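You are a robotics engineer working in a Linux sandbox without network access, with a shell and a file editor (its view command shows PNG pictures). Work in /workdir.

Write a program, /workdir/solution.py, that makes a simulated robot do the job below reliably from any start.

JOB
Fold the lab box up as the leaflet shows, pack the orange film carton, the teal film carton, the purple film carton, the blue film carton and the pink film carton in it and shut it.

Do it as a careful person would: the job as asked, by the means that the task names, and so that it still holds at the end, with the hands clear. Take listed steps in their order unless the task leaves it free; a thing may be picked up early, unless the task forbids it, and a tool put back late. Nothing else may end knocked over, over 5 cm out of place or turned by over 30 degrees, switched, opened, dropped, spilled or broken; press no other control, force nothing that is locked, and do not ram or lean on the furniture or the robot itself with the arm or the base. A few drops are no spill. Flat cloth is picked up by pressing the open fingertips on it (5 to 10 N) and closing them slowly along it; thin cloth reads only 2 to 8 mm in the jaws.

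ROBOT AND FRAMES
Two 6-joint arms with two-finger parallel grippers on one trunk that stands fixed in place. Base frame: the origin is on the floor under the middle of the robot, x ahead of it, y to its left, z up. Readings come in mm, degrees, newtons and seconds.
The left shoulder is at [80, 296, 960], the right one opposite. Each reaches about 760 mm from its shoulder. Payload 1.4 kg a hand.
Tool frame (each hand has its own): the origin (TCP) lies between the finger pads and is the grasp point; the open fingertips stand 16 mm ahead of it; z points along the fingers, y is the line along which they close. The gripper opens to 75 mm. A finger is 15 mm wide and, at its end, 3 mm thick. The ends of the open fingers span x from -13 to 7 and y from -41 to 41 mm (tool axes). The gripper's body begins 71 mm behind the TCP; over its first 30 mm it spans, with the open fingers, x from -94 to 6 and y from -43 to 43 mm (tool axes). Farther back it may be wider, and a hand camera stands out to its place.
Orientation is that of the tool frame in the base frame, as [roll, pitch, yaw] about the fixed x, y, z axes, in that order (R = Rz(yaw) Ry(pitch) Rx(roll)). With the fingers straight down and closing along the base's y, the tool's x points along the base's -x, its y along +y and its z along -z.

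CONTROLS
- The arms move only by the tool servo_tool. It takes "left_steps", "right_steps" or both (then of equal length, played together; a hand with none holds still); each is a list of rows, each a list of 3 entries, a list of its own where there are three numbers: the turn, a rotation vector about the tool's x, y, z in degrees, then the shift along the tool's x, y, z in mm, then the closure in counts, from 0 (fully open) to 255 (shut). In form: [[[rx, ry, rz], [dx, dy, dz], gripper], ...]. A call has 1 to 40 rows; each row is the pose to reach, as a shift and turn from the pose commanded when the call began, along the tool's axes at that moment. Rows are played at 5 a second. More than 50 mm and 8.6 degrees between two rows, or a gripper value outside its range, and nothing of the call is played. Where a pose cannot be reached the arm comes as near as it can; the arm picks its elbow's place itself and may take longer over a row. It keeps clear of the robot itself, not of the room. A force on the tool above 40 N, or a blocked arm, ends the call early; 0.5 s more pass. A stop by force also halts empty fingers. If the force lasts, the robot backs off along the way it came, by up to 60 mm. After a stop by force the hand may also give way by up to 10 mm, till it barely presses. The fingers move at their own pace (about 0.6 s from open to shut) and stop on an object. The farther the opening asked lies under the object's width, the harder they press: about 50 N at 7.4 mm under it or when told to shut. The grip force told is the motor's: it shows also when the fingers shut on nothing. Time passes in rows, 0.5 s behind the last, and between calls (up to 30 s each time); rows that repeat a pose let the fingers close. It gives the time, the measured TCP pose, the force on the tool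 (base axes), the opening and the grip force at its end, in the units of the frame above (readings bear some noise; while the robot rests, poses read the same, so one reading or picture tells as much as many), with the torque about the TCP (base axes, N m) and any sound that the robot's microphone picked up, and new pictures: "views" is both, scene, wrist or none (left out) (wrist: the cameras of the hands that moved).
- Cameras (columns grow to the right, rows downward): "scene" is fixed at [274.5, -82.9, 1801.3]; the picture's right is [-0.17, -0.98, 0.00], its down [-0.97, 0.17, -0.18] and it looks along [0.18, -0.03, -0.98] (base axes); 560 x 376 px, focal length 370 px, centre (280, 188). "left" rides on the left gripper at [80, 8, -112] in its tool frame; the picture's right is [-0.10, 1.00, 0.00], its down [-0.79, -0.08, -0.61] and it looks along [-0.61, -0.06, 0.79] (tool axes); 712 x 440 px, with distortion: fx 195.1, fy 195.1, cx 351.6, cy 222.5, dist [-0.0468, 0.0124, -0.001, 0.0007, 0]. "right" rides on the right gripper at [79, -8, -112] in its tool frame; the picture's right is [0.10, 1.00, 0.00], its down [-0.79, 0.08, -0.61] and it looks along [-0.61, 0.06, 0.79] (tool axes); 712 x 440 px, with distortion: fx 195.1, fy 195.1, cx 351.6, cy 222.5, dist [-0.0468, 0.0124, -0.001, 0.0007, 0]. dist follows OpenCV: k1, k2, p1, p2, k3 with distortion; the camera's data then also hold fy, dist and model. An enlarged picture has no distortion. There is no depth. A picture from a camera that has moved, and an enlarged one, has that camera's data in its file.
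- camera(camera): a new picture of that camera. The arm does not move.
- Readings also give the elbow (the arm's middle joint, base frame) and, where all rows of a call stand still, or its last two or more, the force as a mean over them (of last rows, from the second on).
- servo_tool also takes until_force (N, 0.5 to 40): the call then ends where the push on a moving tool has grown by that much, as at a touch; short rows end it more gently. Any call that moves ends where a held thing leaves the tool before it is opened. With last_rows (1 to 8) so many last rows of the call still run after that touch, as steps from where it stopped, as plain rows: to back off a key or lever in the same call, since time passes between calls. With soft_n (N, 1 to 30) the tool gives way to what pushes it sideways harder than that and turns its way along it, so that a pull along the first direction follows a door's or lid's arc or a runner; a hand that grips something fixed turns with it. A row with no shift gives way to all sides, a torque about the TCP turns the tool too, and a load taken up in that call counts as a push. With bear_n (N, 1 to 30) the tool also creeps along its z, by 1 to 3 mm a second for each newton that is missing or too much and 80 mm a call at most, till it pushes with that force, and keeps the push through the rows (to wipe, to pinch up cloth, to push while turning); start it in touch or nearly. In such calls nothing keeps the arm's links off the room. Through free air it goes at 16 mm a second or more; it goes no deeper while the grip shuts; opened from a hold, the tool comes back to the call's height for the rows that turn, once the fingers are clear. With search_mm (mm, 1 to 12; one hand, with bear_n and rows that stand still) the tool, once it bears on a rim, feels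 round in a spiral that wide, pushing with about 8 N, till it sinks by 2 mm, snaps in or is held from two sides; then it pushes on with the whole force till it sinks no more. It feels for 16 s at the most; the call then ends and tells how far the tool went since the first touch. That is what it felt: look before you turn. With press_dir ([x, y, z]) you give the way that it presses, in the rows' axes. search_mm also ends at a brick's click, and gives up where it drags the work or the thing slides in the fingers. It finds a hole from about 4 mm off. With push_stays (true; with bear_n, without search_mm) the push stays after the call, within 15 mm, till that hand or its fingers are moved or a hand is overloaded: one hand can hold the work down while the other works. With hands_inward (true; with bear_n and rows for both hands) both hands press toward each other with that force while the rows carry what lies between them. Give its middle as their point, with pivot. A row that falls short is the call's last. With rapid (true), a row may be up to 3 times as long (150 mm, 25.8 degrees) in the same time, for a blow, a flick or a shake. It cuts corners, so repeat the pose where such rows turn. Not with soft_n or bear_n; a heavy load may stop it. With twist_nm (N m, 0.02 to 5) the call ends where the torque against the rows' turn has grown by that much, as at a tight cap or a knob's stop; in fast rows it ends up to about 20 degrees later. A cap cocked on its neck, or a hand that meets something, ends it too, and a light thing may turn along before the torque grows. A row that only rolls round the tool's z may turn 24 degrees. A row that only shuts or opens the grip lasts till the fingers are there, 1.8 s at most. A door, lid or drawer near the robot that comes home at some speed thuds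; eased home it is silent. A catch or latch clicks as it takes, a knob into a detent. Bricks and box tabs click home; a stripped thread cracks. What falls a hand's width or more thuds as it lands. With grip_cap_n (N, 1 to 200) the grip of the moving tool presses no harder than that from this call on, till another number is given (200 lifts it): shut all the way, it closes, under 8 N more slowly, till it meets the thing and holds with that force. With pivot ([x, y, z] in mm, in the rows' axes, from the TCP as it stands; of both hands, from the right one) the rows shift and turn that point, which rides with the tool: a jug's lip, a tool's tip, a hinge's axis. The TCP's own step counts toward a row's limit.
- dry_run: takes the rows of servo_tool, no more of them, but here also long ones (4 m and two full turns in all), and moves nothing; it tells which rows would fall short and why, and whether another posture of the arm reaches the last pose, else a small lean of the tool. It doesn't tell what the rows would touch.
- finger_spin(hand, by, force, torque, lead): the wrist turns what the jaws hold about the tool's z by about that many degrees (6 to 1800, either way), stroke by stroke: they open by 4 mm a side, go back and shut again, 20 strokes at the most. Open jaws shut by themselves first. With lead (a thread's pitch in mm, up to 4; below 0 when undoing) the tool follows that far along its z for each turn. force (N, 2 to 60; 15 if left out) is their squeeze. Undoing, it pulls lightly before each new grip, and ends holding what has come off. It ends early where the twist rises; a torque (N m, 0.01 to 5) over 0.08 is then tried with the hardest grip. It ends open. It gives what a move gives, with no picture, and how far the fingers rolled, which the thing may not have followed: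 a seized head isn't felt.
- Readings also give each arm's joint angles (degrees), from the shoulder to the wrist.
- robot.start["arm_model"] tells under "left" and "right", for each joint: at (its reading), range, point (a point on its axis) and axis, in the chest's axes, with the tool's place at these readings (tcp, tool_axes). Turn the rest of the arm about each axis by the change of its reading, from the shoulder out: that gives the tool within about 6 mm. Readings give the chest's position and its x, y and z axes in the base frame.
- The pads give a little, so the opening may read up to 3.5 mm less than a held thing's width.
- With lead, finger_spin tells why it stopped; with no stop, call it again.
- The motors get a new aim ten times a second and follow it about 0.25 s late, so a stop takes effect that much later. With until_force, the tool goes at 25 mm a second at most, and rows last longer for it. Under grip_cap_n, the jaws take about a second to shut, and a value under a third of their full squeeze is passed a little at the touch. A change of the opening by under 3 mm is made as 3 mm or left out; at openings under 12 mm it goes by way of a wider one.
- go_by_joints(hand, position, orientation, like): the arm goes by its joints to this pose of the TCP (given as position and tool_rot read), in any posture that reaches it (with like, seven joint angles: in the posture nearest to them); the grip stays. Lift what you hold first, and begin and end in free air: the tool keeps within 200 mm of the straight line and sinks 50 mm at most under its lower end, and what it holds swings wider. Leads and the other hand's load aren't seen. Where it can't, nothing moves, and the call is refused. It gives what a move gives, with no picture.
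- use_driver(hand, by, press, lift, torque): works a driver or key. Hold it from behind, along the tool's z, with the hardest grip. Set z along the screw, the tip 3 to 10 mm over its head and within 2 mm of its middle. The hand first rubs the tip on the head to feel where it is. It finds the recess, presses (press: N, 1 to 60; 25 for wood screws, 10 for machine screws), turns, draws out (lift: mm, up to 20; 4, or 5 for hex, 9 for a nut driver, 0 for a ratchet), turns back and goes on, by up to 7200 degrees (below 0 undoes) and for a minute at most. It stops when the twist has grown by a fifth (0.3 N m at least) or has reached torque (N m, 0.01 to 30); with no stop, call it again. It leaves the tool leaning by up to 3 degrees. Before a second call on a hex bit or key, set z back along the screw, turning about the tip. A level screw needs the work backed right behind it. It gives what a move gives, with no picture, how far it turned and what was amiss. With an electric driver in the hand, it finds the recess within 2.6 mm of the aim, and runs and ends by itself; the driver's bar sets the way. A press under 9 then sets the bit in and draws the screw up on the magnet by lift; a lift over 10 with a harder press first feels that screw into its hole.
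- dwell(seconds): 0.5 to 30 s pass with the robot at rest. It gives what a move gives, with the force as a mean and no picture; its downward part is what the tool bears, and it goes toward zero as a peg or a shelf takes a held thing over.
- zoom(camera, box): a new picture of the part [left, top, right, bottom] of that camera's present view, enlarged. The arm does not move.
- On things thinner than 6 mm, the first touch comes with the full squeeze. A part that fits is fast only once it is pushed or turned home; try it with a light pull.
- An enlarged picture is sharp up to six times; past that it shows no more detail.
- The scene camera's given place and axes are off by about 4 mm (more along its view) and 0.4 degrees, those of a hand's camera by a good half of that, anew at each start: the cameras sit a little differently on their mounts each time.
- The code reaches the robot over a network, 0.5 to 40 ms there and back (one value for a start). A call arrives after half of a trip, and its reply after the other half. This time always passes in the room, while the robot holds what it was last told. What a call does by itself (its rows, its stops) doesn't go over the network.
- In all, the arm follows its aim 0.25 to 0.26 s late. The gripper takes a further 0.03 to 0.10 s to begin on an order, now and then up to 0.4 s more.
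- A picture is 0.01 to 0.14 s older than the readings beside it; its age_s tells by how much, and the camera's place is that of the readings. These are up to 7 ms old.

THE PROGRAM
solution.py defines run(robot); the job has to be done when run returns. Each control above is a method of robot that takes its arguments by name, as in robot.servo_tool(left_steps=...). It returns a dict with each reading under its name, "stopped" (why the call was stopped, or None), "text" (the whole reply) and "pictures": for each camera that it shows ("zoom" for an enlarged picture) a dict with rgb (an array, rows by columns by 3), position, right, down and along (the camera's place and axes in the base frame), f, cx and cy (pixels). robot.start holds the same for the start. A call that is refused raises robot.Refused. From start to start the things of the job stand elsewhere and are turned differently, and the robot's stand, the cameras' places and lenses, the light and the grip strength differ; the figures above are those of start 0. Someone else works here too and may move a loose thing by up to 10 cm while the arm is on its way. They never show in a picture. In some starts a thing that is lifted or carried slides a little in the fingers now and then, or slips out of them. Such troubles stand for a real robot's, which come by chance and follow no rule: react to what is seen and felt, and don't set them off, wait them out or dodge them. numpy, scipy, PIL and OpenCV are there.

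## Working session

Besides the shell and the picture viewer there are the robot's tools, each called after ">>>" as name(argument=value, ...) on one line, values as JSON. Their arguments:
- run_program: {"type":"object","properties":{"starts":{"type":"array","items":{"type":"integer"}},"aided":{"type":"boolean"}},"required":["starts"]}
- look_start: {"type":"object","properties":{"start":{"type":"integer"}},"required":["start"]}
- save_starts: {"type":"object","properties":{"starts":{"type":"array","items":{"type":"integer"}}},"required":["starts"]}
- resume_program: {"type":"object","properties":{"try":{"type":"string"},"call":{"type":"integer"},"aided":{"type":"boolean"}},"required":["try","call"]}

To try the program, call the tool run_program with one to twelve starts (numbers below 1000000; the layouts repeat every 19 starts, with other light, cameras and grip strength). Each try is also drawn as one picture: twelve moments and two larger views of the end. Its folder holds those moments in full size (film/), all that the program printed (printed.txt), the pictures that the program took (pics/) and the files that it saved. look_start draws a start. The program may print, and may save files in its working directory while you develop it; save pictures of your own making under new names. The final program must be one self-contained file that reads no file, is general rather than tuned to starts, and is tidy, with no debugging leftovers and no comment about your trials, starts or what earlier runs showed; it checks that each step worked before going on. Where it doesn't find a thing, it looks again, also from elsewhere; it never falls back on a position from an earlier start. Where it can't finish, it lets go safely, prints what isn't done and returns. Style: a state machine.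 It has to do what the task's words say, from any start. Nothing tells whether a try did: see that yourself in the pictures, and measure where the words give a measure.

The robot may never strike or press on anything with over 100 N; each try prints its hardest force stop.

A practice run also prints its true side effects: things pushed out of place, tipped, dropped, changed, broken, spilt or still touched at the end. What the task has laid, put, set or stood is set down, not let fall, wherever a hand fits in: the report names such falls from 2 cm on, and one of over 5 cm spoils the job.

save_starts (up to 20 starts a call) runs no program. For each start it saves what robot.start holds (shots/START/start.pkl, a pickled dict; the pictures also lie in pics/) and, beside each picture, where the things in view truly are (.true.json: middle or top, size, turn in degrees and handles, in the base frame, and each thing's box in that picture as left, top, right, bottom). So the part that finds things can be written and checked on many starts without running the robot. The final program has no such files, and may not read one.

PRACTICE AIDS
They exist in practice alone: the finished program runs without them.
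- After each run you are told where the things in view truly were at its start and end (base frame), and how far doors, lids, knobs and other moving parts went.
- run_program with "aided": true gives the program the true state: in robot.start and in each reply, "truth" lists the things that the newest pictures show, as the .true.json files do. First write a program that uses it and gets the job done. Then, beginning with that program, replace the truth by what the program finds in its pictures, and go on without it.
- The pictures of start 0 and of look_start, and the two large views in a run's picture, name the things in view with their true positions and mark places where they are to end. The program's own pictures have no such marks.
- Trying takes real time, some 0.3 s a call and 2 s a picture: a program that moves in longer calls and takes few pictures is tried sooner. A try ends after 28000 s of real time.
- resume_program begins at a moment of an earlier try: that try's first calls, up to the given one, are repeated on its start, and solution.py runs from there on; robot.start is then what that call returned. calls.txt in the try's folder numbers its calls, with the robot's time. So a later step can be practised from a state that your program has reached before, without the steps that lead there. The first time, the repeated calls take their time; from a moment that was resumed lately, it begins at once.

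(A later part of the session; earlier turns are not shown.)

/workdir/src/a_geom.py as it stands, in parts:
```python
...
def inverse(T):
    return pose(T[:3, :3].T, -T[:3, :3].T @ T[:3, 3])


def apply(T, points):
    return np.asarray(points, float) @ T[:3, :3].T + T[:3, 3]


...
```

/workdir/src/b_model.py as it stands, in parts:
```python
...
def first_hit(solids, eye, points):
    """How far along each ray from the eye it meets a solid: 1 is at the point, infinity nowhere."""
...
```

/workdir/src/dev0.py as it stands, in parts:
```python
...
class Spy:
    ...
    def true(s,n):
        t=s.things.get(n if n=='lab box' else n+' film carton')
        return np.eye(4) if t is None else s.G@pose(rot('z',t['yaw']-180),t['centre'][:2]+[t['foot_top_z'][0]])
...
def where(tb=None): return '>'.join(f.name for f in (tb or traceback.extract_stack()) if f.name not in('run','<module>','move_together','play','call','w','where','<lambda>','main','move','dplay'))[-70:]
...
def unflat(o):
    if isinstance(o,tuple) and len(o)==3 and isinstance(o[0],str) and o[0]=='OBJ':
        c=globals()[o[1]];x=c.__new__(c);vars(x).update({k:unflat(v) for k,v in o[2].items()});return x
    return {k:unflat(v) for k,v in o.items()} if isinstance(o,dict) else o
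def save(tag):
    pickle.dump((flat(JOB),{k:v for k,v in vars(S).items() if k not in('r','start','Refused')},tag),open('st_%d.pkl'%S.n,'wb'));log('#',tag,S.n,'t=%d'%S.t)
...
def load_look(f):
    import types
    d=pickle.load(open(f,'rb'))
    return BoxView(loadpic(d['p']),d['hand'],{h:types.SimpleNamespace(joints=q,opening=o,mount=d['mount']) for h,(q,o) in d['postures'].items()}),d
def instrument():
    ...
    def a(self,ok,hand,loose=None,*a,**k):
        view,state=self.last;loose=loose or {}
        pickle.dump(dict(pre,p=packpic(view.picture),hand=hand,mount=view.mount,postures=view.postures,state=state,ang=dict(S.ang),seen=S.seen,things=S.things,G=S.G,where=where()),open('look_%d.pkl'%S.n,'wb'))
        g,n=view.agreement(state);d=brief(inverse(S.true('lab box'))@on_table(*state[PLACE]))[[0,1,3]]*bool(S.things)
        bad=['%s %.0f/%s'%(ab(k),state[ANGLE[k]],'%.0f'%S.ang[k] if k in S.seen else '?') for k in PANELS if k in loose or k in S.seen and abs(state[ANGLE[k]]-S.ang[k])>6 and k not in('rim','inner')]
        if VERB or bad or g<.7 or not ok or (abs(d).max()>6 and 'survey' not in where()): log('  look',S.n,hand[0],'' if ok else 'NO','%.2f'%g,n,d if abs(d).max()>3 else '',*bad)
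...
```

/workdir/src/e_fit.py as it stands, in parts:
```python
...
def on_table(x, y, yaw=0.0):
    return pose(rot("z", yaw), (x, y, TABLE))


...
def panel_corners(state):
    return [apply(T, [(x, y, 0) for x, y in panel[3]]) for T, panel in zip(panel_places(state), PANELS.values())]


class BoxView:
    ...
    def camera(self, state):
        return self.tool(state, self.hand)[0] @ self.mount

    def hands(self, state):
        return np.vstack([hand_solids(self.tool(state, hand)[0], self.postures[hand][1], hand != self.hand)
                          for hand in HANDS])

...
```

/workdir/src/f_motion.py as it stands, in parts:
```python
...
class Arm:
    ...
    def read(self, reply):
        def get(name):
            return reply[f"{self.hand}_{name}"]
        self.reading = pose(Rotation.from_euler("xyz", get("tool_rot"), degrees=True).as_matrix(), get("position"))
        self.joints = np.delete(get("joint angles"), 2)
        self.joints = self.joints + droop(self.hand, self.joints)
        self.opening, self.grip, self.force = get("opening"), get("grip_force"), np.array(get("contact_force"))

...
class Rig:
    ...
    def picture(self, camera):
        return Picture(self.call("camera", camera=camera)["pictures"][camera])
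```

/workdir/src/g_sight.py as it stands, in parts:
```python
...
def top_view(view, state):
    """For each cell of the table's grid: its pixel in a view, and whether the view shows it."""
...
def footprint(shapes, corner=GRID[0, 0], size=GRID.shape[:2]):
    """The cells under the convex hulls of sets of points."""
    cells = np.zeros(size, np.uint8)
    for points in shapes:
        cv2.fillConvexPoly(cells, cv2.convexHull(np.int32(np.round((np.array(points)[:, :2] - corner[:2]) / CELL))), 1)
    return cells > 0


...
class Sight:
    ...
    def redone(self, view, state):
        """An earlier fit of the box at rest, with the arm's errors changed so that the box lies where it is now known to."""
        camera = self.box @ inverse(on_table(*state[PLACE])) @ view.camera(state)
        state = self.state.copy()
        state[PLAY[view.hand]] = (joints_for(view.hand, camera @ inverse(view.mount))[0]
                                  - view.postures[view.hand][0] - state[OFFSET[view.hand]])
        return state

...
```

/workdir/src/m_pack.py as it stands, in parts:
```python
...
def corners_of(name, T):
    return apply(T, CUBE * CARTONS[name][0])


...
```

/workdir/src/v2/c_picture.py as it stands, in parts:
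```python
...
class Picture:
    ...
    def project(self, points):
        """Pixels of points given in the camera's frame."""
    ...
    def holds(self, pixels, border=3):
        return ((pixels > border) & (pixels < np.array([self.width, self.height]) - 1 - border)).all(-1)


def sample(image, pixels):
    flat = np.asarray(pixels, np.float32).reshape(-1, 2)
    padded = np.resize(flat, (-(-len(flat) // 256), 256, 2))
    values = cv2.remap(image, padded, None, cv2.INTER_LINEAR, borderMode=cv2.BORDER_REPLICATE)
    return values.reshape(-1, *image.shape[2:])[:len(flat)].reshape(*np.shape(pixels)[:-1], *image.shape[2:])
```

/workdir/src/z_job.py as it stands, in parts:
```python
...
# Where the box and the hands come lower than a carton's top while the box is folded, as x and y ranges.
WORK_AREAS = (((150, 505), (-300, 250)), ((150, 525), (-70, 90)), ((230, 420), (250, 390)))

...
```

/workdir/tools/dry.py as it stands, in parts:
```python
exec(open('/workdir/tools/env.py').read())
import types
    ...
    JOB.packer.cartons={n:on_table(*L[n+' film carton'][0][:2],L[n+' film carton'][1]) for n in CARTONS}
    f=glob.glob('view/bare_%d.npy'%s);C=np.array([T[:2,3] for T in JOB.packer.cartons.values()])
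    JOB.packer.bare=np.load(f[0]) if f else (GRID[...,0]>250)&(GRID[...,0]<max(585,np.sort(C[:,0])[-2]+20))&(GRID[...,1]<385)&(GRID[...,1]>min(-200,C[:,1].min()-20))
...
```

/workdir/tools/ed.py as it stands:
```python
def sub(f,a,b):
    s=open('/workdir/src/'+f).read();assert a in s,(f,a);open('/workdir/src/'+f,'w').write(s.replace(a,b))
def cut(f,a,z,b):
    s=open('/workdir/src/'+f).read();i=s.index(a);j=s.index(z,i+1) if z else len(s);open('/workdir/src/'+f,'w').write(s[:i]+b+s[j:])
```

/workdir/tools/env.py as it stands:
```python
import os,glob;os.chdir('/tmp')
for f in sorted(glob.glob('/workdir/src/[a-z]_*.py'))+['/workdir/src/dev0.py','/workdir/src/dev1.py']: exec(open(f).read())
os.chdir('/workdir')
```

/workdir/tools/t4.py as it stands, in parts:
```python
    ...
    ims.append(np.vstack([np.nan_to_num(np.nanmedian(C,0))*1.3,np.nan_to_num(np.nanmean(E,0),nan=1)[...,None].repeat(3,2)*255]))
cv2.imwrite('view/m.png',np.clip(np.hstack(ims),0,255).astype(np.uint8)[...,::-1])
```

```bash
cd /workdir && python3 - <<'E'
exec(open('tools/ed.py').read())
sub('z_job.py',"WORK_AREAS = (((150, 505), (-300, 250)), ((150, 525), (-70, 90)), ((230, 420), (250, 390)))","WORK_AREAS = (((150, 505), (-265, 230)), ((150, 538), (-80, 60)), ((230, 420), (230, 360)), ((150, 300), (-380, 0)))")
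E
timeout 570 python3 tools/dry.py plan 2>&1 | cut -c1-330
```

```text
0 bl:r28[ 544 -148  -75] | OR:l0 te:l51[280 284 -90] TE:l0 pu:l28[280 260 -90] PU:l0 BL:r0 pi:r121[ 508 -160  -45] PI:r0 6s
     pack>pick>travel {'joint': -1}
     pack>pick {'joint': -1}
     pack>pack>pick>travel {'joint': 0}
1 or:l0[448 284 -90] bl:r15[ 544 -160  -90] pi:r0[ 544 -244  -90] | OR:l0 te:l38[280 248  75] TE:l0 pu:l38[280 260 -90] PU:l0 BL:r0 PI:r0 5s
     pack>pack>pick>travel {'joint': 0}
2 | OR:l15 pu:l65[280 260 -90] PU:l0 bl:r15[ 484 -244  -90] bl:r0[ 448 -268   15] bl:r15[ 436 -268   15] bl:r15[ 436 -268   15] bl:r15[ 436 -268   15] bl:r15[ 436 -268   15] bl:r15[ 436 -268   15] bl:r15[ 436 -268   15] bl:r15[ 436 -268   15] bl:r15[ 436 -268   15] bl:r15[ 436 -268   15] bl:r15[ 436 -268   15] bl:r15[ 436 -268  
     pack>travel {'joint': 0}
     pack>pick>travel {'joint': 0}
3 te:l0[448 284 -90] bl:r0[ 544 -256  -90] | TE:l0 PU:r0 or:l28[280 272 -90] OR:l0 BL:r0 pi:r66[ 472 -256  -90] PI:r0 5s
     pack>pick>take_turn>rest>travel {'joint': 0}
     pack>pick>travel {'joint': 0}
     pack>travel {'joint': 0}
     pack>pack>pick>travel>_play {'BOX': 1}
4 or:l15[472 320 -60] pu:l15[532 152 -90] bl:r15[ 544 -136  -90] pi:r15[ 544 -208    0] | OR:l0 PU:l0 te:l28[280 284 -90] TE:l0 BL:r0 pi:r32[ 484 -184    0] PI:r0 4s
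     pack>pack>pick>travel {'joint': 0}
     pack>pick>travel {'joint': 0}
     pack>travel {'joint': 0}
5 te:r15[ 532 -232  -90] pu:l0[448 320 -90] bl:r0[ 544 -148  -90] pi:r0[292  44 -15] pi:l0[496 272 -90] | OR:l15 TE:r0 PU:l0 BL:r0 PI:l0 4s
     pack>pack>travel {'joint': 0}
     pack>pack>pick>take_turn>rest>travel {'joint': 0}
6 pu:l0[448 284 -90] pi:r15[ 544 -160  -90] | OR:l0 TE:l15 PU:l0 BL:r15 PI:r0 4s
     pack>pack>pick>travel {'joint': 0}
     pack>pack>travel {'joint': 0}
7 bl:r25[ 544 -148  -90] pi:l15[460 284 -75] | OR:l15 PU:l0 te:l65[280 260 -90] TE:l0 BL:r0 PI:l0 4s
     clear_space>pick>travel {'joint': -1}
     clear_space>travel {'joint': -1}
     pack>pack>pick>take_turn>rest>travel {'joint': 0}
8 or:l0[448 296 -90] pu:l15[508 284 -90] bl:r0[ 544 -160  -90] pi:r65[544 104 -90] | OR:l0 TE:l36 PU:l0 BL:r0 PI:l0 6s
     pack>pack>pick>travel {'joint': 0}
     pack>pack>pick>take_turn>rest>travel {'joint': 0}
9 te:l0[532 152 -90] pu:l0[532 248 -90] bl:r15[ 544 -172    0] pi:r0[ 292 -136  -60] pi:l15[496 356 -15] | OR:l0 TE:l0 PU:l0 PI:l0 bl:r59[ 484 -160    0] BL:r0 8s
10 pu:r0[ 556 -172  -90] bl:r0[364  32 -45] bl:l0[460 308 -90] | OR:l15 TE:l15 PU:r0 BL:l0 PI:r15 6s
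11 bl:r0[ 544 -172  -90] pi:r0[292  92 -15] pi:l0[460 344 -90] | TE:l15 PU:l15 or:l65[280 296 -75] OR:l0 BL:r0 PI:l0 4s
     pack>pick>travel {'joint': -1}
     pack>pack>pick>take_turn>rest>travel {'joint': 0}
12 bl:l28[460 272 -90] | PU:l0 or:l28[280 296 -90] OR:l0 te:r38[ 496 -148  -75] TE:r0 BL:l0 pi:r38[ 484 -160  -75] PI:r0 5s
     pack>pack>pick>travel {'joint': 0}
13 pu:l25[508 284 -90] pi:r0[ 544 -172  -90] bl:r0[304 164 -15] bl:l0[544 128  75] | OR:l0 TE:l0 PU:l0 BL:l0 PI:r0 6s
     clear_space>travel {'gap': -21, 'joint': -1}
     clear_space>put>settle {'gap': -19}
     clear_space>put {'gap': -21}
     clear_space>put>set_jaws {'gap': -2}
     clear_space>pick>take_turn>rest>travel {'gap': -19}
14 or:l15[532 188 -90] te:r15[ 532 -220  -90] bl:r0[ 544 -136  -75] | OR:l0 TE:r0 PU:l0 BL:r0 PI:r15 3s
     pack>pack>travel {'joint': 0}
     pack>pack>pick>take_turn>rest>travel {'joint': 0}
     pack>pack>pick>travel {'joint': 0}
15 pu:l28[448 344 -90] bl:r15[ 544 -160  -90] | OR:l0 TE:l0 PU:l0 BL:r0 PI:r15 6s
     pack>pack>pick>travel {'joint': 0}
16 or:l0[448 284 -90] te:l28[508 284 -90] pu:r28[ 412 -328   15] | OR:l0 TE:l0 PU:r0 BL:r15 PI:r0 6s
17 pu:l15[448 296 -90] pi:r0[ 544 -208  -90] | OR:l15 PU:l0 te:l42[280 260 -90] TE:l0 BL:r0 PI:r0 4s
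     pack>pack>pick {'joint': 0}
     pack>pick>travel {'joint': -1}
     pack>pick {'joint': -1}
     pack>pack>pick>travel {'joint': 0}
18 te:l0[448 332 -90] bl:r28[ 544 -220    0] | OR:l0 TE:l0 pu:r47[484 -88 -90] PU:r0 bl:r59[ 472 -256  -90] BL:r0 TROUBLE a carton is out of reach 6s
     pack>pick>travel {'joint': -1}
```

```bash
cd /workdir && ./mk 'STOP="fold_ears"' && python3 - <<'E'
import pickle
L=pickle.load(open('view/layouts.pkl','rb'))
for s in (2,18): print(s,{k[:6]:([round(x) for x in v[0]],round(v[1])) for k,v in L[s].items() if 'carton' in k or k=='lab box'})
E
```

```text
2 {'lab bo': ([422, -67, 741], 167), 'orange': ([570, 229, 754], -51), 'teal f': ([655, 147, 754], 85), 'purple': ([631, 19, 754], 16), 'blue f': ([611, -170, 758], -50), 'pink f': ([720, -283, 758], -173)}
18 {'lab bo': ([350, -60, 741], 163), 'orange': ([502, 275, 754], 11), 'teal f': ([492, 148, 754], -36), 'purple': ([585, -269, 754], -175), 'blue f': ([547, -58, 758], -26), 'pink f': ([540, -157, 758], -168)}
```

>>> run_program(starts=[0,5], aided=true)

```text
start 0: the program ran to its end; ended at 7 s after 6 calls; force stops 0; side effects: none; picture: runs/074_start0/film.png
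truly, at the start (base frame, mm): lab box middle [394.0, 88.0, 741.0], turned 159.0 degrees; orange film carton middle [564.0, 309.0, 754.0], turned -103.0 degrees; lab box inside top [393.0, 86.0, 743.0], turned 159.0 degrees; teal film carton middle [630.0, 189.0, 754.0], turned -91.0 degrees; purple film carton middle [604.0, 58.0, 754.0], turned 5.0 degrees; blue film carton middle [562.0, -58.0, 758.0], turned 20.0 degrees; pink film carton middle [727.0, -179.0, 758.0], turned 44.0 degrees; lab box right front ear middle [333.0, 222.0, 741.0], turned to -0.0 degrees (shut 90.0, open 0.0); lab box right side middle [296.0, 126.0, 741.0], turned to -0.0 degrees (shut 90.0, open 0.0); lab box front wall middle [431.0, 182.0, 741.0], turned to -0.0 degrees (shut 90.0, open 0.0); lab box wall top middle [441.0, 207.0, 741.0], turned to -0.0 degrees (shut 90.0, open 0.0); lab box inner wall middle [450.0, 233.0, 741.0], turned to 0.0 degrees (shut 90.0, open 0.0); lab box right back ear middle [259.0, 33.0, 741.0], turned to 0.0 degrees (shut 90.0, open 0.0); lab box left front ear middle [530.0, 145.0, 741.0], turned to -0.0 degrees (shut 90.0, open 0.0); lab box back wall middle [357.0, -6.0, 741.0], turned to -0.0 degrees (shut 90.0, open 0.0); lab box left side middle [492.0, 50.0, 741.0], turned to -0.0 degrees (shut 90.0, open 0.0)
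truly, at the end (base frame, mm): lab box middle [394.0, 88.0, 741.0], turned 159.0 degrees; orange film carton middle [564.0, 309.0, 754.0], turned -103.0 degrees; lab box inside top [393.0, 86.0, 743.0], turned 159.0 degrees; teal film carton middle [630.0, 189.0, 754.0], turned -91.0 degrees; purple film carton middle [604.0, 58.0, 754.0], turned 5.0 degrees; blue film carton middle [562.0, -58.0, 758.0], turned 20.0 degrees; pink film carton middle [727.0, -179.0, 758.0], turned 44.0 degrees; lab box lid flap middle [290.0, -180.0, 741.0], turned to 0.0 degrees (shut 90.0, open 0.0); lab box right side middle [296.0, 126.0, 741.0], turned to -0.0 degrees (shut 90.0, open 0.0); lab box right back ear middle [259.0, 33.0, 741.0], turned to 0.0 degrees (shut 90.0, open 0.0); lab box back wall middle [357.0, -6.0, 741.0], turned to -0.0 degrees (shut 90.0, open 0.0); lab box right front ear middle [333.0, 222.0, 741.0], turned to -0.0 degrees (shut 90.0, open 0.0); lab box front wall middle [431.0, 182.0, 741.0], turned to -0.0 degrees (shut 90.0, open 0.0); lab box left lid wing middle [410.0, -132.0, 741.0], turned to 0.0 degrees (shut 90.0, open 0.0); lab box wall top middle [441.0, 207.0, 741.0], turned to -0.0 degrees (shut 90.0, open 0.0); lab box lid middle [323.0, -95.0, 741.0], turned to -0.0 degrees (shut 90.0, open 0.0)
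truly, parts that move: lab box right front ear turns from 90 (shut) to 0 (open) degrees: -0 at the start, -0 to -0 on the way, -0 at the end; lab box right side turns from 90 (shut) to 0 (open) degrees: -0 at the start, -0 to -0 on the way, -0 at the end; lab box front wall turns from 90 (shut) to 0 (open) degrees: -0 at the start, -0 to -0 on the way, -0 at the end; lab box wall top turns from 90 (shut) to 0 (open) degrees: -0 at the start, -0 to -0 on the way, -0 at the end; lab box inner wall turns from 90 (shut) to 0 (open) degrees: 0 at the start, 0 to 0 on the way, 0 at the end; lab box right back ear turns from 90 (shut) to 0 (open) degrees: 0 at the start, 0 to 0 on the way, 0 at the end; lab box left front ear turns from 90 (shut) to 0 (open) degrees: -0 at the start, -0 to -0 on the way, -0 at the end; lab box back wall turns from 90 (shut) to 0 (open) degrees: -0 at the start, -0 to -0 on the way, -0 at the end

start 5: the program ran to its end; ended at 7 s after 6 calls; force stops 0; side effects: none; picture: runs/074_start5/film.png
truly, at the start (base frame, mm): lab box middle [328.0, 95.0, 741.0], turned 176.0 degrees; orange film carton middle [562.0, 38.0, 754.0], turned 94.0 degrees; lab box inside top [328.0, 93.0, 743.0], turned 176.0 degrees; teal film carton middle [519.0, -58.0, 754.0], turned 64.0 degrees; purple film carton middle [525.0, 155.0, 754.0], turned 114.0 degrees; blue film carton middle [514.0, -151.0, 758.0], turned -91.0 degrees; pink film carton middle [354.0, -290.0, 758.0], turned -5.0 degrees; lab box front wall middle [336.0, 196.0, 741.0], turned to -0.0 degrees (shut 90.0, open 0.0); lab box wall top middle [338.0, 223.0, 741.0], turned to -0.0 degrees (shut 90.0, open 0.0); lab box inner wall middle [340.0,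 250.0, 741.0], turned to 0.0 degrees (shut 90.0, open 0.0); lab box left front ear middle [441.0, 190.0, 741.0], turned to -0.0 degrees (shut 90.0, open 0.0); lab box left side middle [434.0, 87.0, 741.0], turned to -0.0 degrees (shut 90.0, open 0.0); lab box right front ear middle [230.0, 205.0, 741.0], turned to -0.0 degrees (shut 90.0, open 0.0); lab box right side middle [223.0, 103.0, 741.0], turned to -0.0 degrees (shut 90.0, open 0.0); lab box lid flap middle [307.0, -191.0, 741.0], turned to 0.0 degrees (shut 90.0, open 0.0); lab box lid middle [314.0, -101.0, 741.0], turned to 0.0 degrees (shut 90.0, open 0.0)
truly, at the end (base frame, mm): lab box middle [328.0, 95.0, 741.0], turned 176.0 degrees; orange film carton middle [562.0, 38.0, 754.0], turned 94.0 degrees; lab box inside top [328.0, 93.0, 743.0], turned 176.0 degrees; teal film carton middle [519.0, -58.0, 754.0], turned 64.0 degrees; purple film carton middle [525.0, 155.0, 754.0], turned 114.0 degrees; blue film carton middle [514.0, -151.0, 758.0], turned -91.0 degrees; pink film carton middle [354.0, -290.0, 758.0], turned -5.0 degrees; lab box lid flap middle [307.0, -191.0, 741.0], turned to 0.0 degrees (shut 90.0, open 0.0); lab box left side middle [434.0, 87.0, 741.0], turned to -0.0 degrees (shut 90.0, open 0.0); lab box front wall middle [336.0, 196.0, 741.0], turned to -0.0 degrees (shut 90.0, open 0.0); lab box back wall middle [321.0, -5.0, 741.0], turned to -0.0 degrees (shut 90.0, open 0.0); lab box right side middle [223.0, 103.0, 741.0], turned to -0.0 degrees (shut 90.0, open 0.0); lab box wall top middle [338.0, 223.0, 741.0], turned to -0.0 degrees (shut 90.0, open 0.0); lab box lid middle [314.0, -101.0, 741.0], turned to 0.0 degrees (shut 90.0, open 0.0); lab box left front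 ear middle [441.0, 190.0, 741.0], turned to -0.0 degrees (shut 90.0, open 0.0); lab box left back ear middle [426.0, -13.0, 741.0], turned to 0.0 degrees (shut 90.0, open 0.0)
truly, parts that move: lab box front wall turns from 90 (shut) to 0 (open) degrees: -0 at the start, -0 to -0 on the way, -0 at the end; lab box wall top turns from 90 (shut) to 0 (open) degrees: -0 at the start, -0 to -0 on the way, -0 at the end; lab box inner wall turns from 90 (shut) to 0 (open) degrees: 0 at the start, 0 to 0 on the way, 0 at the end; lab box left front ear turns from 90 (shut) to 0 (open) degrees: -0 at the start, -0 to -0 on the way, -0 at the end; lab box left side turns from 90 (shut) to 0 (open) degrees: -0 at the start, -0 to -0 on the way, -0 at the end; lab box right front ear turns from 90 (shut) to 0 (open) degrees: -0 at the start, -0 to -0 on the way, -0 at the end; lab box right side turns from 90 (shut) to 0 (open) degrees: -0 at the start, -0 to -0 on the way, -0 at the end; lab box lid flap turns from 90 (shut) to 0 (open) degrees: 0 at the start, 0 to 0 on the way, 0 at the end
```

```bash
cd /workdir && ./lg
```

```text
== runs/074_start0
CRASH PicklingError("Can't pickle <class '<run_path>.Picture'>: import of module '<run_path>' failed") [('run', 1383), ('survey', 1413), ('w', 1638), ('a', 1674)]
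END 6 t=5
== runs/074_start5
CRASH PicklingError("Can't pickle <class '<run_path>.Picture'>: import of module '<run_path>' failed") [('run', 1383), ('survey', 1413), ('w', 1638), ('a', 1674)]
END 6 t=5
```

```bash
cd /workdir && python3 - <<'E'
exec(open('tools/ed.py').read())
sub('dev0.py',"dict(pre,p=packpic","dict(pre,pic=0,p=packpic")
E
./mk 'STOP="fold_ears"'
```

```text
(no output)
```

>>> run_program(starts=[5], aided=true)

```text
start 5: the program ran to its end; ended at 151 s after 103 calls; force stops 0; side effects: none; picture: runs/075_start5/film.png
truly, at the start (base frame, mm): lab box middle [328.0, 95.0, 741.0], turned 176.0 degrees; orange film carton middle [562.0, 38.0, 754.0], turned 94.0 degrees; lab box inside top [328.0, 93.0, 743.0], turned 176.0 degrees; teal film carton middle [519.0, -58.0, 754.0], turned 64.0 degrees; purple film carton middle [525.0, 155.0, 754.0], turned 114.0 degrees; blue film carton middle [514.0, -151.0, 758.0], turned -91.0 degrees; pink film carton middle [354.0, -290.0, 758.0], turned -5.0 degrees; lab box front wall middle [336.0, 196.0, 741.0], turned to -0.0 degrees (shut 90.0, open 0.0); lab box wall top middle [338.0, 223.0, 741.0], turned to -0.0 degrees (shut 90.0, open 0.0); lab box inner wall middle [340.0, 250.0, 741.0], turned to 0.0 degrees (shut 90.0, open 0.0); lab box left front ear middle [441.0, 190.0, 741.0], turned to -0.0 degrees (shut 90.0, open 0.0); lab box left side middle [434.0, 87.0, 741.0], turned to -0.0 degrees (shut 90.0, open 0.0); lab box right front ear middle [230.0, 205.0, 741.0], turned to -0.0 degrees (shut 90.0, open 0.0); lab box right side middle [223.0, 103.0, 741.0], turned to -0.0 degrees (shut 90.0, open 0.0); lab box lid flap middle [307.0, -191.0,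 741.0], turned to 0.0 degrees (shut 90.0, open 0.0); lab box lid middle [314.0, -101.0, 741.0], turned to 0.0 degrees (shut 90.0, open 0.0)
truly, at the end (base frame, mm): lab box middle [328.0, 95.0, 741.0], turned 176.0 degrees; orange film carton middle [562.0, 38.0, 754.0], turned 94.0 degrees; lab box inside top [328.0, 93.0, 743.0], turned 176.0 degrees; teal film carton middle [519.0, -58.0, 754.0], turned 64.0 degrees; purple film carton middle [525.0, 155.0, 754.0], turned 114.0 degrees; blue film carton middle [449.0, -312.0, 758.0], turned 90.0 degrees; pink film carton middle [507.0, -295.0, 758.0], turned -89.0 degrees; lab box inner wall middle [340.0, 250.0, 741.0], turned to 0.0 degrees (shut 90.0, open 0.0); lab box wall top middle [338.0, 223.0, 741.0], turned to -0.0 degrees (shut 90.0, open 0.0); lab box left lid wing middle [409.0, -111.0, 741.0], turned to 0.0 degrees (shut 90.0, open 0.0); lab box front wall middle [336.0, 196.0, 741.0], turned to -0.0 degrees (shut 90.0, open 0.0); yellow-dotted cap middle [315.0, 425.0, 746.0], turned 90.0 degrees; lab box lid flap middle [307.0, -191.0, 741.0], turned to 0.0 degrees (shut 90.0, open 0.0); lab box right front ear middle [230.0, 205.0, 741.0], turned to -0.0 degrees (shut 90.0, open 0.0); blue-dotted cap middle [410.0, 425.0, 746.0], turned 90.0 degrees; lab box left front ear middle [441.0, 190.0, 741.0], turned to -0.0 degrees (shut 90.0, open 0.0)
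truly, parts that move: lab box front wall turns from 90 (shut) to 0 (open) degrees: -0 at the start, -0 to -0 on the way, -0 at the end; lab box wall top turns from 90 (shut) to 0 (open) degrees: -0 at the start, -0 to -0 on the way, -0 at the end; lab box inner wall turns from 90 (shut) to 0 (open) degrees: 0 at the start, 0 to 0 on the way, 0 at the end; lab box left front ear turns from 90 (shut) to 0 (open) degrees: -0 at the start, -0 to -0 on the way, -0 at the end; lab box left side turns from 90 (shut) to 0 (open) degrees: -0 at the start, -0 to -0 on the way, -0 at the end; lab box right front ear turns from 90 (shut) to 0 (open) degrees: -0 at the start, -0 to -0 on the way, -0 at the end; lab box right side turns from 90 (shut) to 0 (open) degrees: -0 at the start, -0 to -0 on the way, -0 at the end; lab box lid flap turns from 90 (shut) to 0 (open) degrees: 0 at the start, 0 to 0 on the way, 0 at the end
```

```bash
cd /workdir && ./lg
```

```text
== runs/075_start5
mount 8 [-1.9 -1.7  2.6] mount 11 [-1.9 -1.6  2.7] mount 14 [-1.9 -1.6  2.7] mount 40 [-4.3 -1.7  2.7] mount 43 [-4.2 -1.7  2.6] mount 46 [-4.2 -1.7  2.5] # clear_space 66 t=86
 pick 66 blue r cost 0 [ 502 -153  740   88]
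  held 76 [0. 0. 0.] [0. 0. 0.] [-5  1 -4 -1] 1
  -> True 36.3 10.3
  put 84 True [ 436 -316  740  -90] [ 1  0  0 -1]
 pick 84 pink r cost 0 [ 341 -291  740   -6]
  held 94 [0. 0. 0.] [0. 0. 0.] [-7 -2 -2  0] 1
  -> True 36.3 10.5
  put 102 True [ 496 -304  740  -90] [-3 -2  0  0]
TROUBLE 102 there is no room to fold the box clear_space
END 103 t=140
```

```bash
cd /workdir && cat > tools/bare.py <<'E'
exec(open('/workdir/tools/env.py').read())
ims=[]
for f in sys.argv[1:]:
    j,s,tag=pickle.load(open(f,'rb'));J=unflat(j);b=J.packer.bare
    np.save('view/bare_%d.npy'%(int(f.split('start')[1].split('/')[0])%19),b)
    im=np.dstack([b*110+40]*3).astype(np.uint8)
    im[footprint([list(product(*a)) for a in WORK_AREAS]),2]+=60
    im[footprint(panel_corners(J.sight.state)),1]+=50
    for n,T in J.packer.cartons.items(): im[footprint([corners_of(n,T)])]=(255,0,0)
    im=np.ascontiguousarray(im.transpose(1,0,2)[::-1,::-1]);cv2.putText(im,f.split('start')[1].split('/')[0],(3,12),0,.4,(0,255,255));ims.append(im)
c=min(len(ims),4)
while len(ims)%c: ims.append(ims[0]*0)
im=np.vstack([np.hstack(ims[i:i+c]) for i in range(0,len(ims),c)]);k=2 if c<3 else 1
cv2.imwrite('view/m.png',cv2.resize(im,None,fx=k,fy=k,interpolation=0))
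E
python3 tools/bare.py runs/075_start5/st_66.pkl
```

```text
(no output)
```

View /workdir/view/m.png

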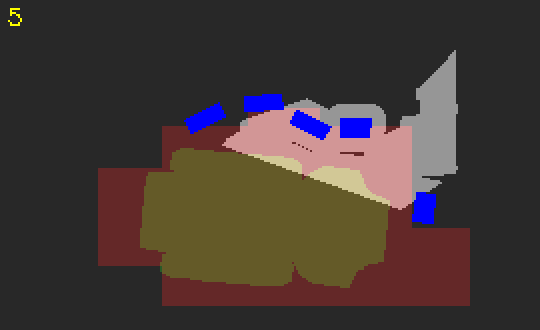

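```bash
cd /workdir && cat > tools/tv.py <<'E'
exec(open('/workdir/tools/env.py').read())
def survey_views(d):
    f=sorted(glob.glob(d+'/st_*.pkl'),key=lambda f:int(f.split('_')[-1][:-4]))[0];N=int(f.split('_')[-1][:-4])
    J=unflat(pickle.load(open(f,'rb'))[0]);V=[]
    for i in range(N+1):
        if os.path.exists(d+'/look_%d.pkl'%i): v,x=load_look(d+'/look_%d.pkl'%i);V.append((v,J.sight.redone(v,x['state'])))
    return J,V
if __name__=='__main__':
    J,V=survey_views(sys.argv[1]);ims=[]
    for v,s in V:
        p,sh=top_view(v,s);im=sample(v.picture.rgb,p);im=255*(im/np.percentile(v.picture.rgb,98))**.6*sh[...,None]
        ims.append(np.clip(im,0,255).astype(np.uint8).transpose(1,0,2)[::-1,::-1,::-1])
    while len(ims)%4: ims.append(ims[0]*0)
    cv2.imwrite('view/m.png',np.vstack([np.hstack(ims[i:i+4]) for i in range(0,len(ims),4)]))
E
python3 tools/tv.py runs/075_start5
```

```text
(no output)
```

View /workdir/view/m.png

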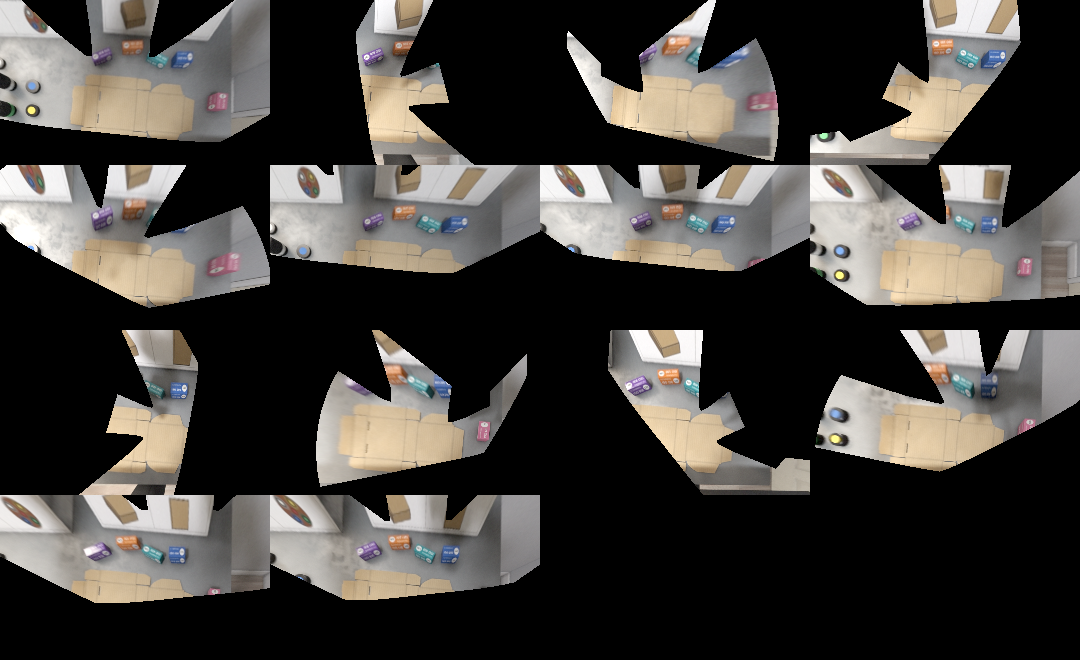

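```bash
cd /workdir && python3 - <<'E'
import json,glob,pickle
L=pickle.load(open('view/layouts.pkl','rb'))
print(set(k for s in range(19) for k in L[s] if not k.startswith('lab box') and 'carton' not in k))
for s in (5,2):
  seen={}
  for f in glob.glob('shots/%d/pics/*.true.json'%s):
    d=json.load(open(f))
    for t in (d if isinstance(d,list) else d.get('things',[])):
        if not t['name'].startswith('lab box') and 'carton' not in t['name']: seen[t['name']]=t
  for t in seen.values(): print(s,{k:v for k,v in t.items() if k in('name','centre','size','yaw','tilt','foot_top_z')})
E
python3 - <<'E'
import cv2,numpy as np
ims=[cv2.resize(cv2.imread('/workdir/shots/%d/pics/000_scene.png'%s)[20:260,90:450],None,fx=.75,fy=.75,interpolation=cv2.INTER_AREA) for s in range(19)]
for s,im in enumerate(ims): cv2.putText(im,str(s),(3,14),0,.5,(0,255,255))
ims.append(ims[0]*0)
cv2.imwrite('/workdir/view/m.png',np.vstack([np.hstack(ims[i:i+5]) for i in range(0,20,5)]))
E
```

```text
{'blue-dotted cap', 'yellow-dotted cap', 'white-taped lens', 'grey lens cup', 'green-dotted cap', 'blue-taped lens', 'green-taped lens', 'yellow-taped lens'}
2 {'name': 'green-dotted cap', 'centre': [320.0, 485.0, 746.0], 'size': [57.0, 57.0, 12.0], 'yaw': 90.0, 'tilt': 0, 'foot_top_z': [740.0, 751.0]}
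2 {'name': 'green-taped lens', 'centre': [415.0, 515.0, 773.0], 'size': [57.0, 57.0, 66.0], 'yaw': -105.0, 'tilt': 0, 'foot_top_z': [740.0, 806.0]}
2 {'name': 'grey lens cup', 'centre': [320.0, 575.0, 750.0], 'size': [55.0, 55.0, 21.0], 'yaw': 90.0, 'tilt': 0, 'foot_top_z': [740.0, 761.0]}
2 {'name': 'yellow-dotted cap', 'centre': [415.0, 425.0, 746.0], 'size': [49.0, 49.0, 12.0], 'yaw': 90.0, 'tilt': 0, 'foot_top_z': [740.0, 751.0]}
2 {'name': 'blue-taped lens', 'centre': [415.0, 610.0, 769.0], 'size': [55.0, 55.0, 58.0], 'yaw': -80.0, 'tilt': 0, 'foot_top_z': [740.0, 798.0]}
2 {'name': 'white-taped lens', 'centre': [515.0, 515.0, 776.0], 'size': [51.0, 51.0, 73.0], 'yaw': -95.0, 'tilt': 0, 'foot_top_z': [740.0, 813.0]}
2 {'name': 'blue-dotted cap', 'centre': [510.0, 425.0, 746.0], 'size': [53.0, 53.0, 12.0], 'yaw': 90.0, 'tilt': 0, 'foot_top_z': [740.0, 751.0]}
```

View /workdir/view/m.png

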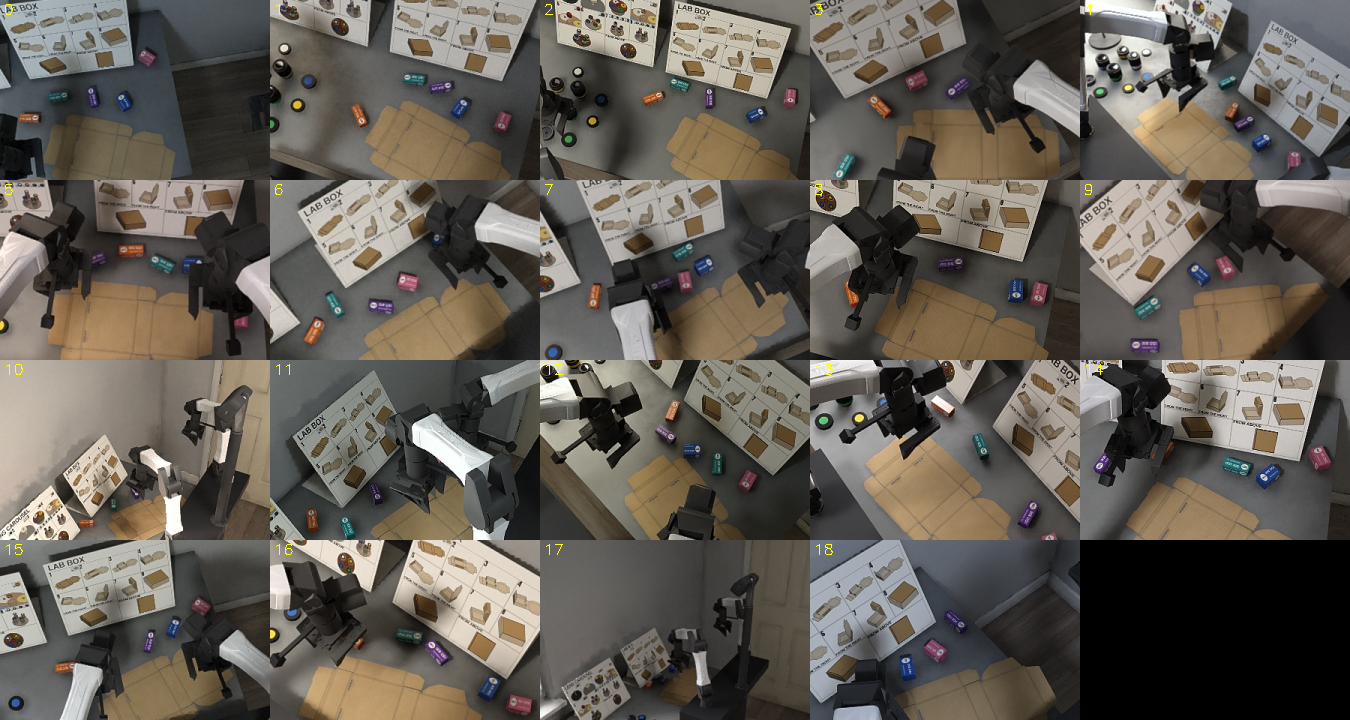

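```bash
cd /workdir && cat > /tmp/sl.py <<'E'
__name__='x';exec(open('/workdir/tools/tv.py').read())
J,V=survey_views('runs/075_start5');V=[V[i] for i in (5,6,12,13)]
def cost(x0,a,yaw):
    u,w=np.meshgrid(np.arange(20,260,3.),np.arange(-200,120,3.));P=apply(on_table(x0,0,yaw),np.dstack([u*np.cos(np.radians(a)),w,u*np.sin(np.radians(a))]))
    I=[]
    for (v,s),g in zip(V,G):
        c=v.camera(s);p=v.picture.project(apply(inverse(c),P));ok=v.picture.holds(p)&(first_hit(v.hands(s),c[:3,3],P.reshape(-1,3)).reshape(u.shape)>1);I.append(np.where(ok,sample(g,p),np.nan))
    return np.mean([np.corrcoef(I[i][k],I[j][k])[0,1] for i in range(4) for j in range(i) for k in [np.isfinite(I[i]+I[j])]])
G=[cv2.GaussianBlur(v.features[...,0].copy(),(0,0),1.5) for v,s in V]
print(sorted([(round(cost(x,a,y),3),x,a,y) for x in range(590,650,8) for a in range(30,72,4) for y in(-3,0,3)])[-4:])
E
python3 /tmp/sl.py; ./mk 'STOP="clear_space"'
```

```text
[(np.float64(0.94), 622, 66, -3), (np.float64(0.942), 614, 66, -3), (np.float64(0.948), 606, 58, -3), (np.float64(0.95), 614, 62, -3)]
```

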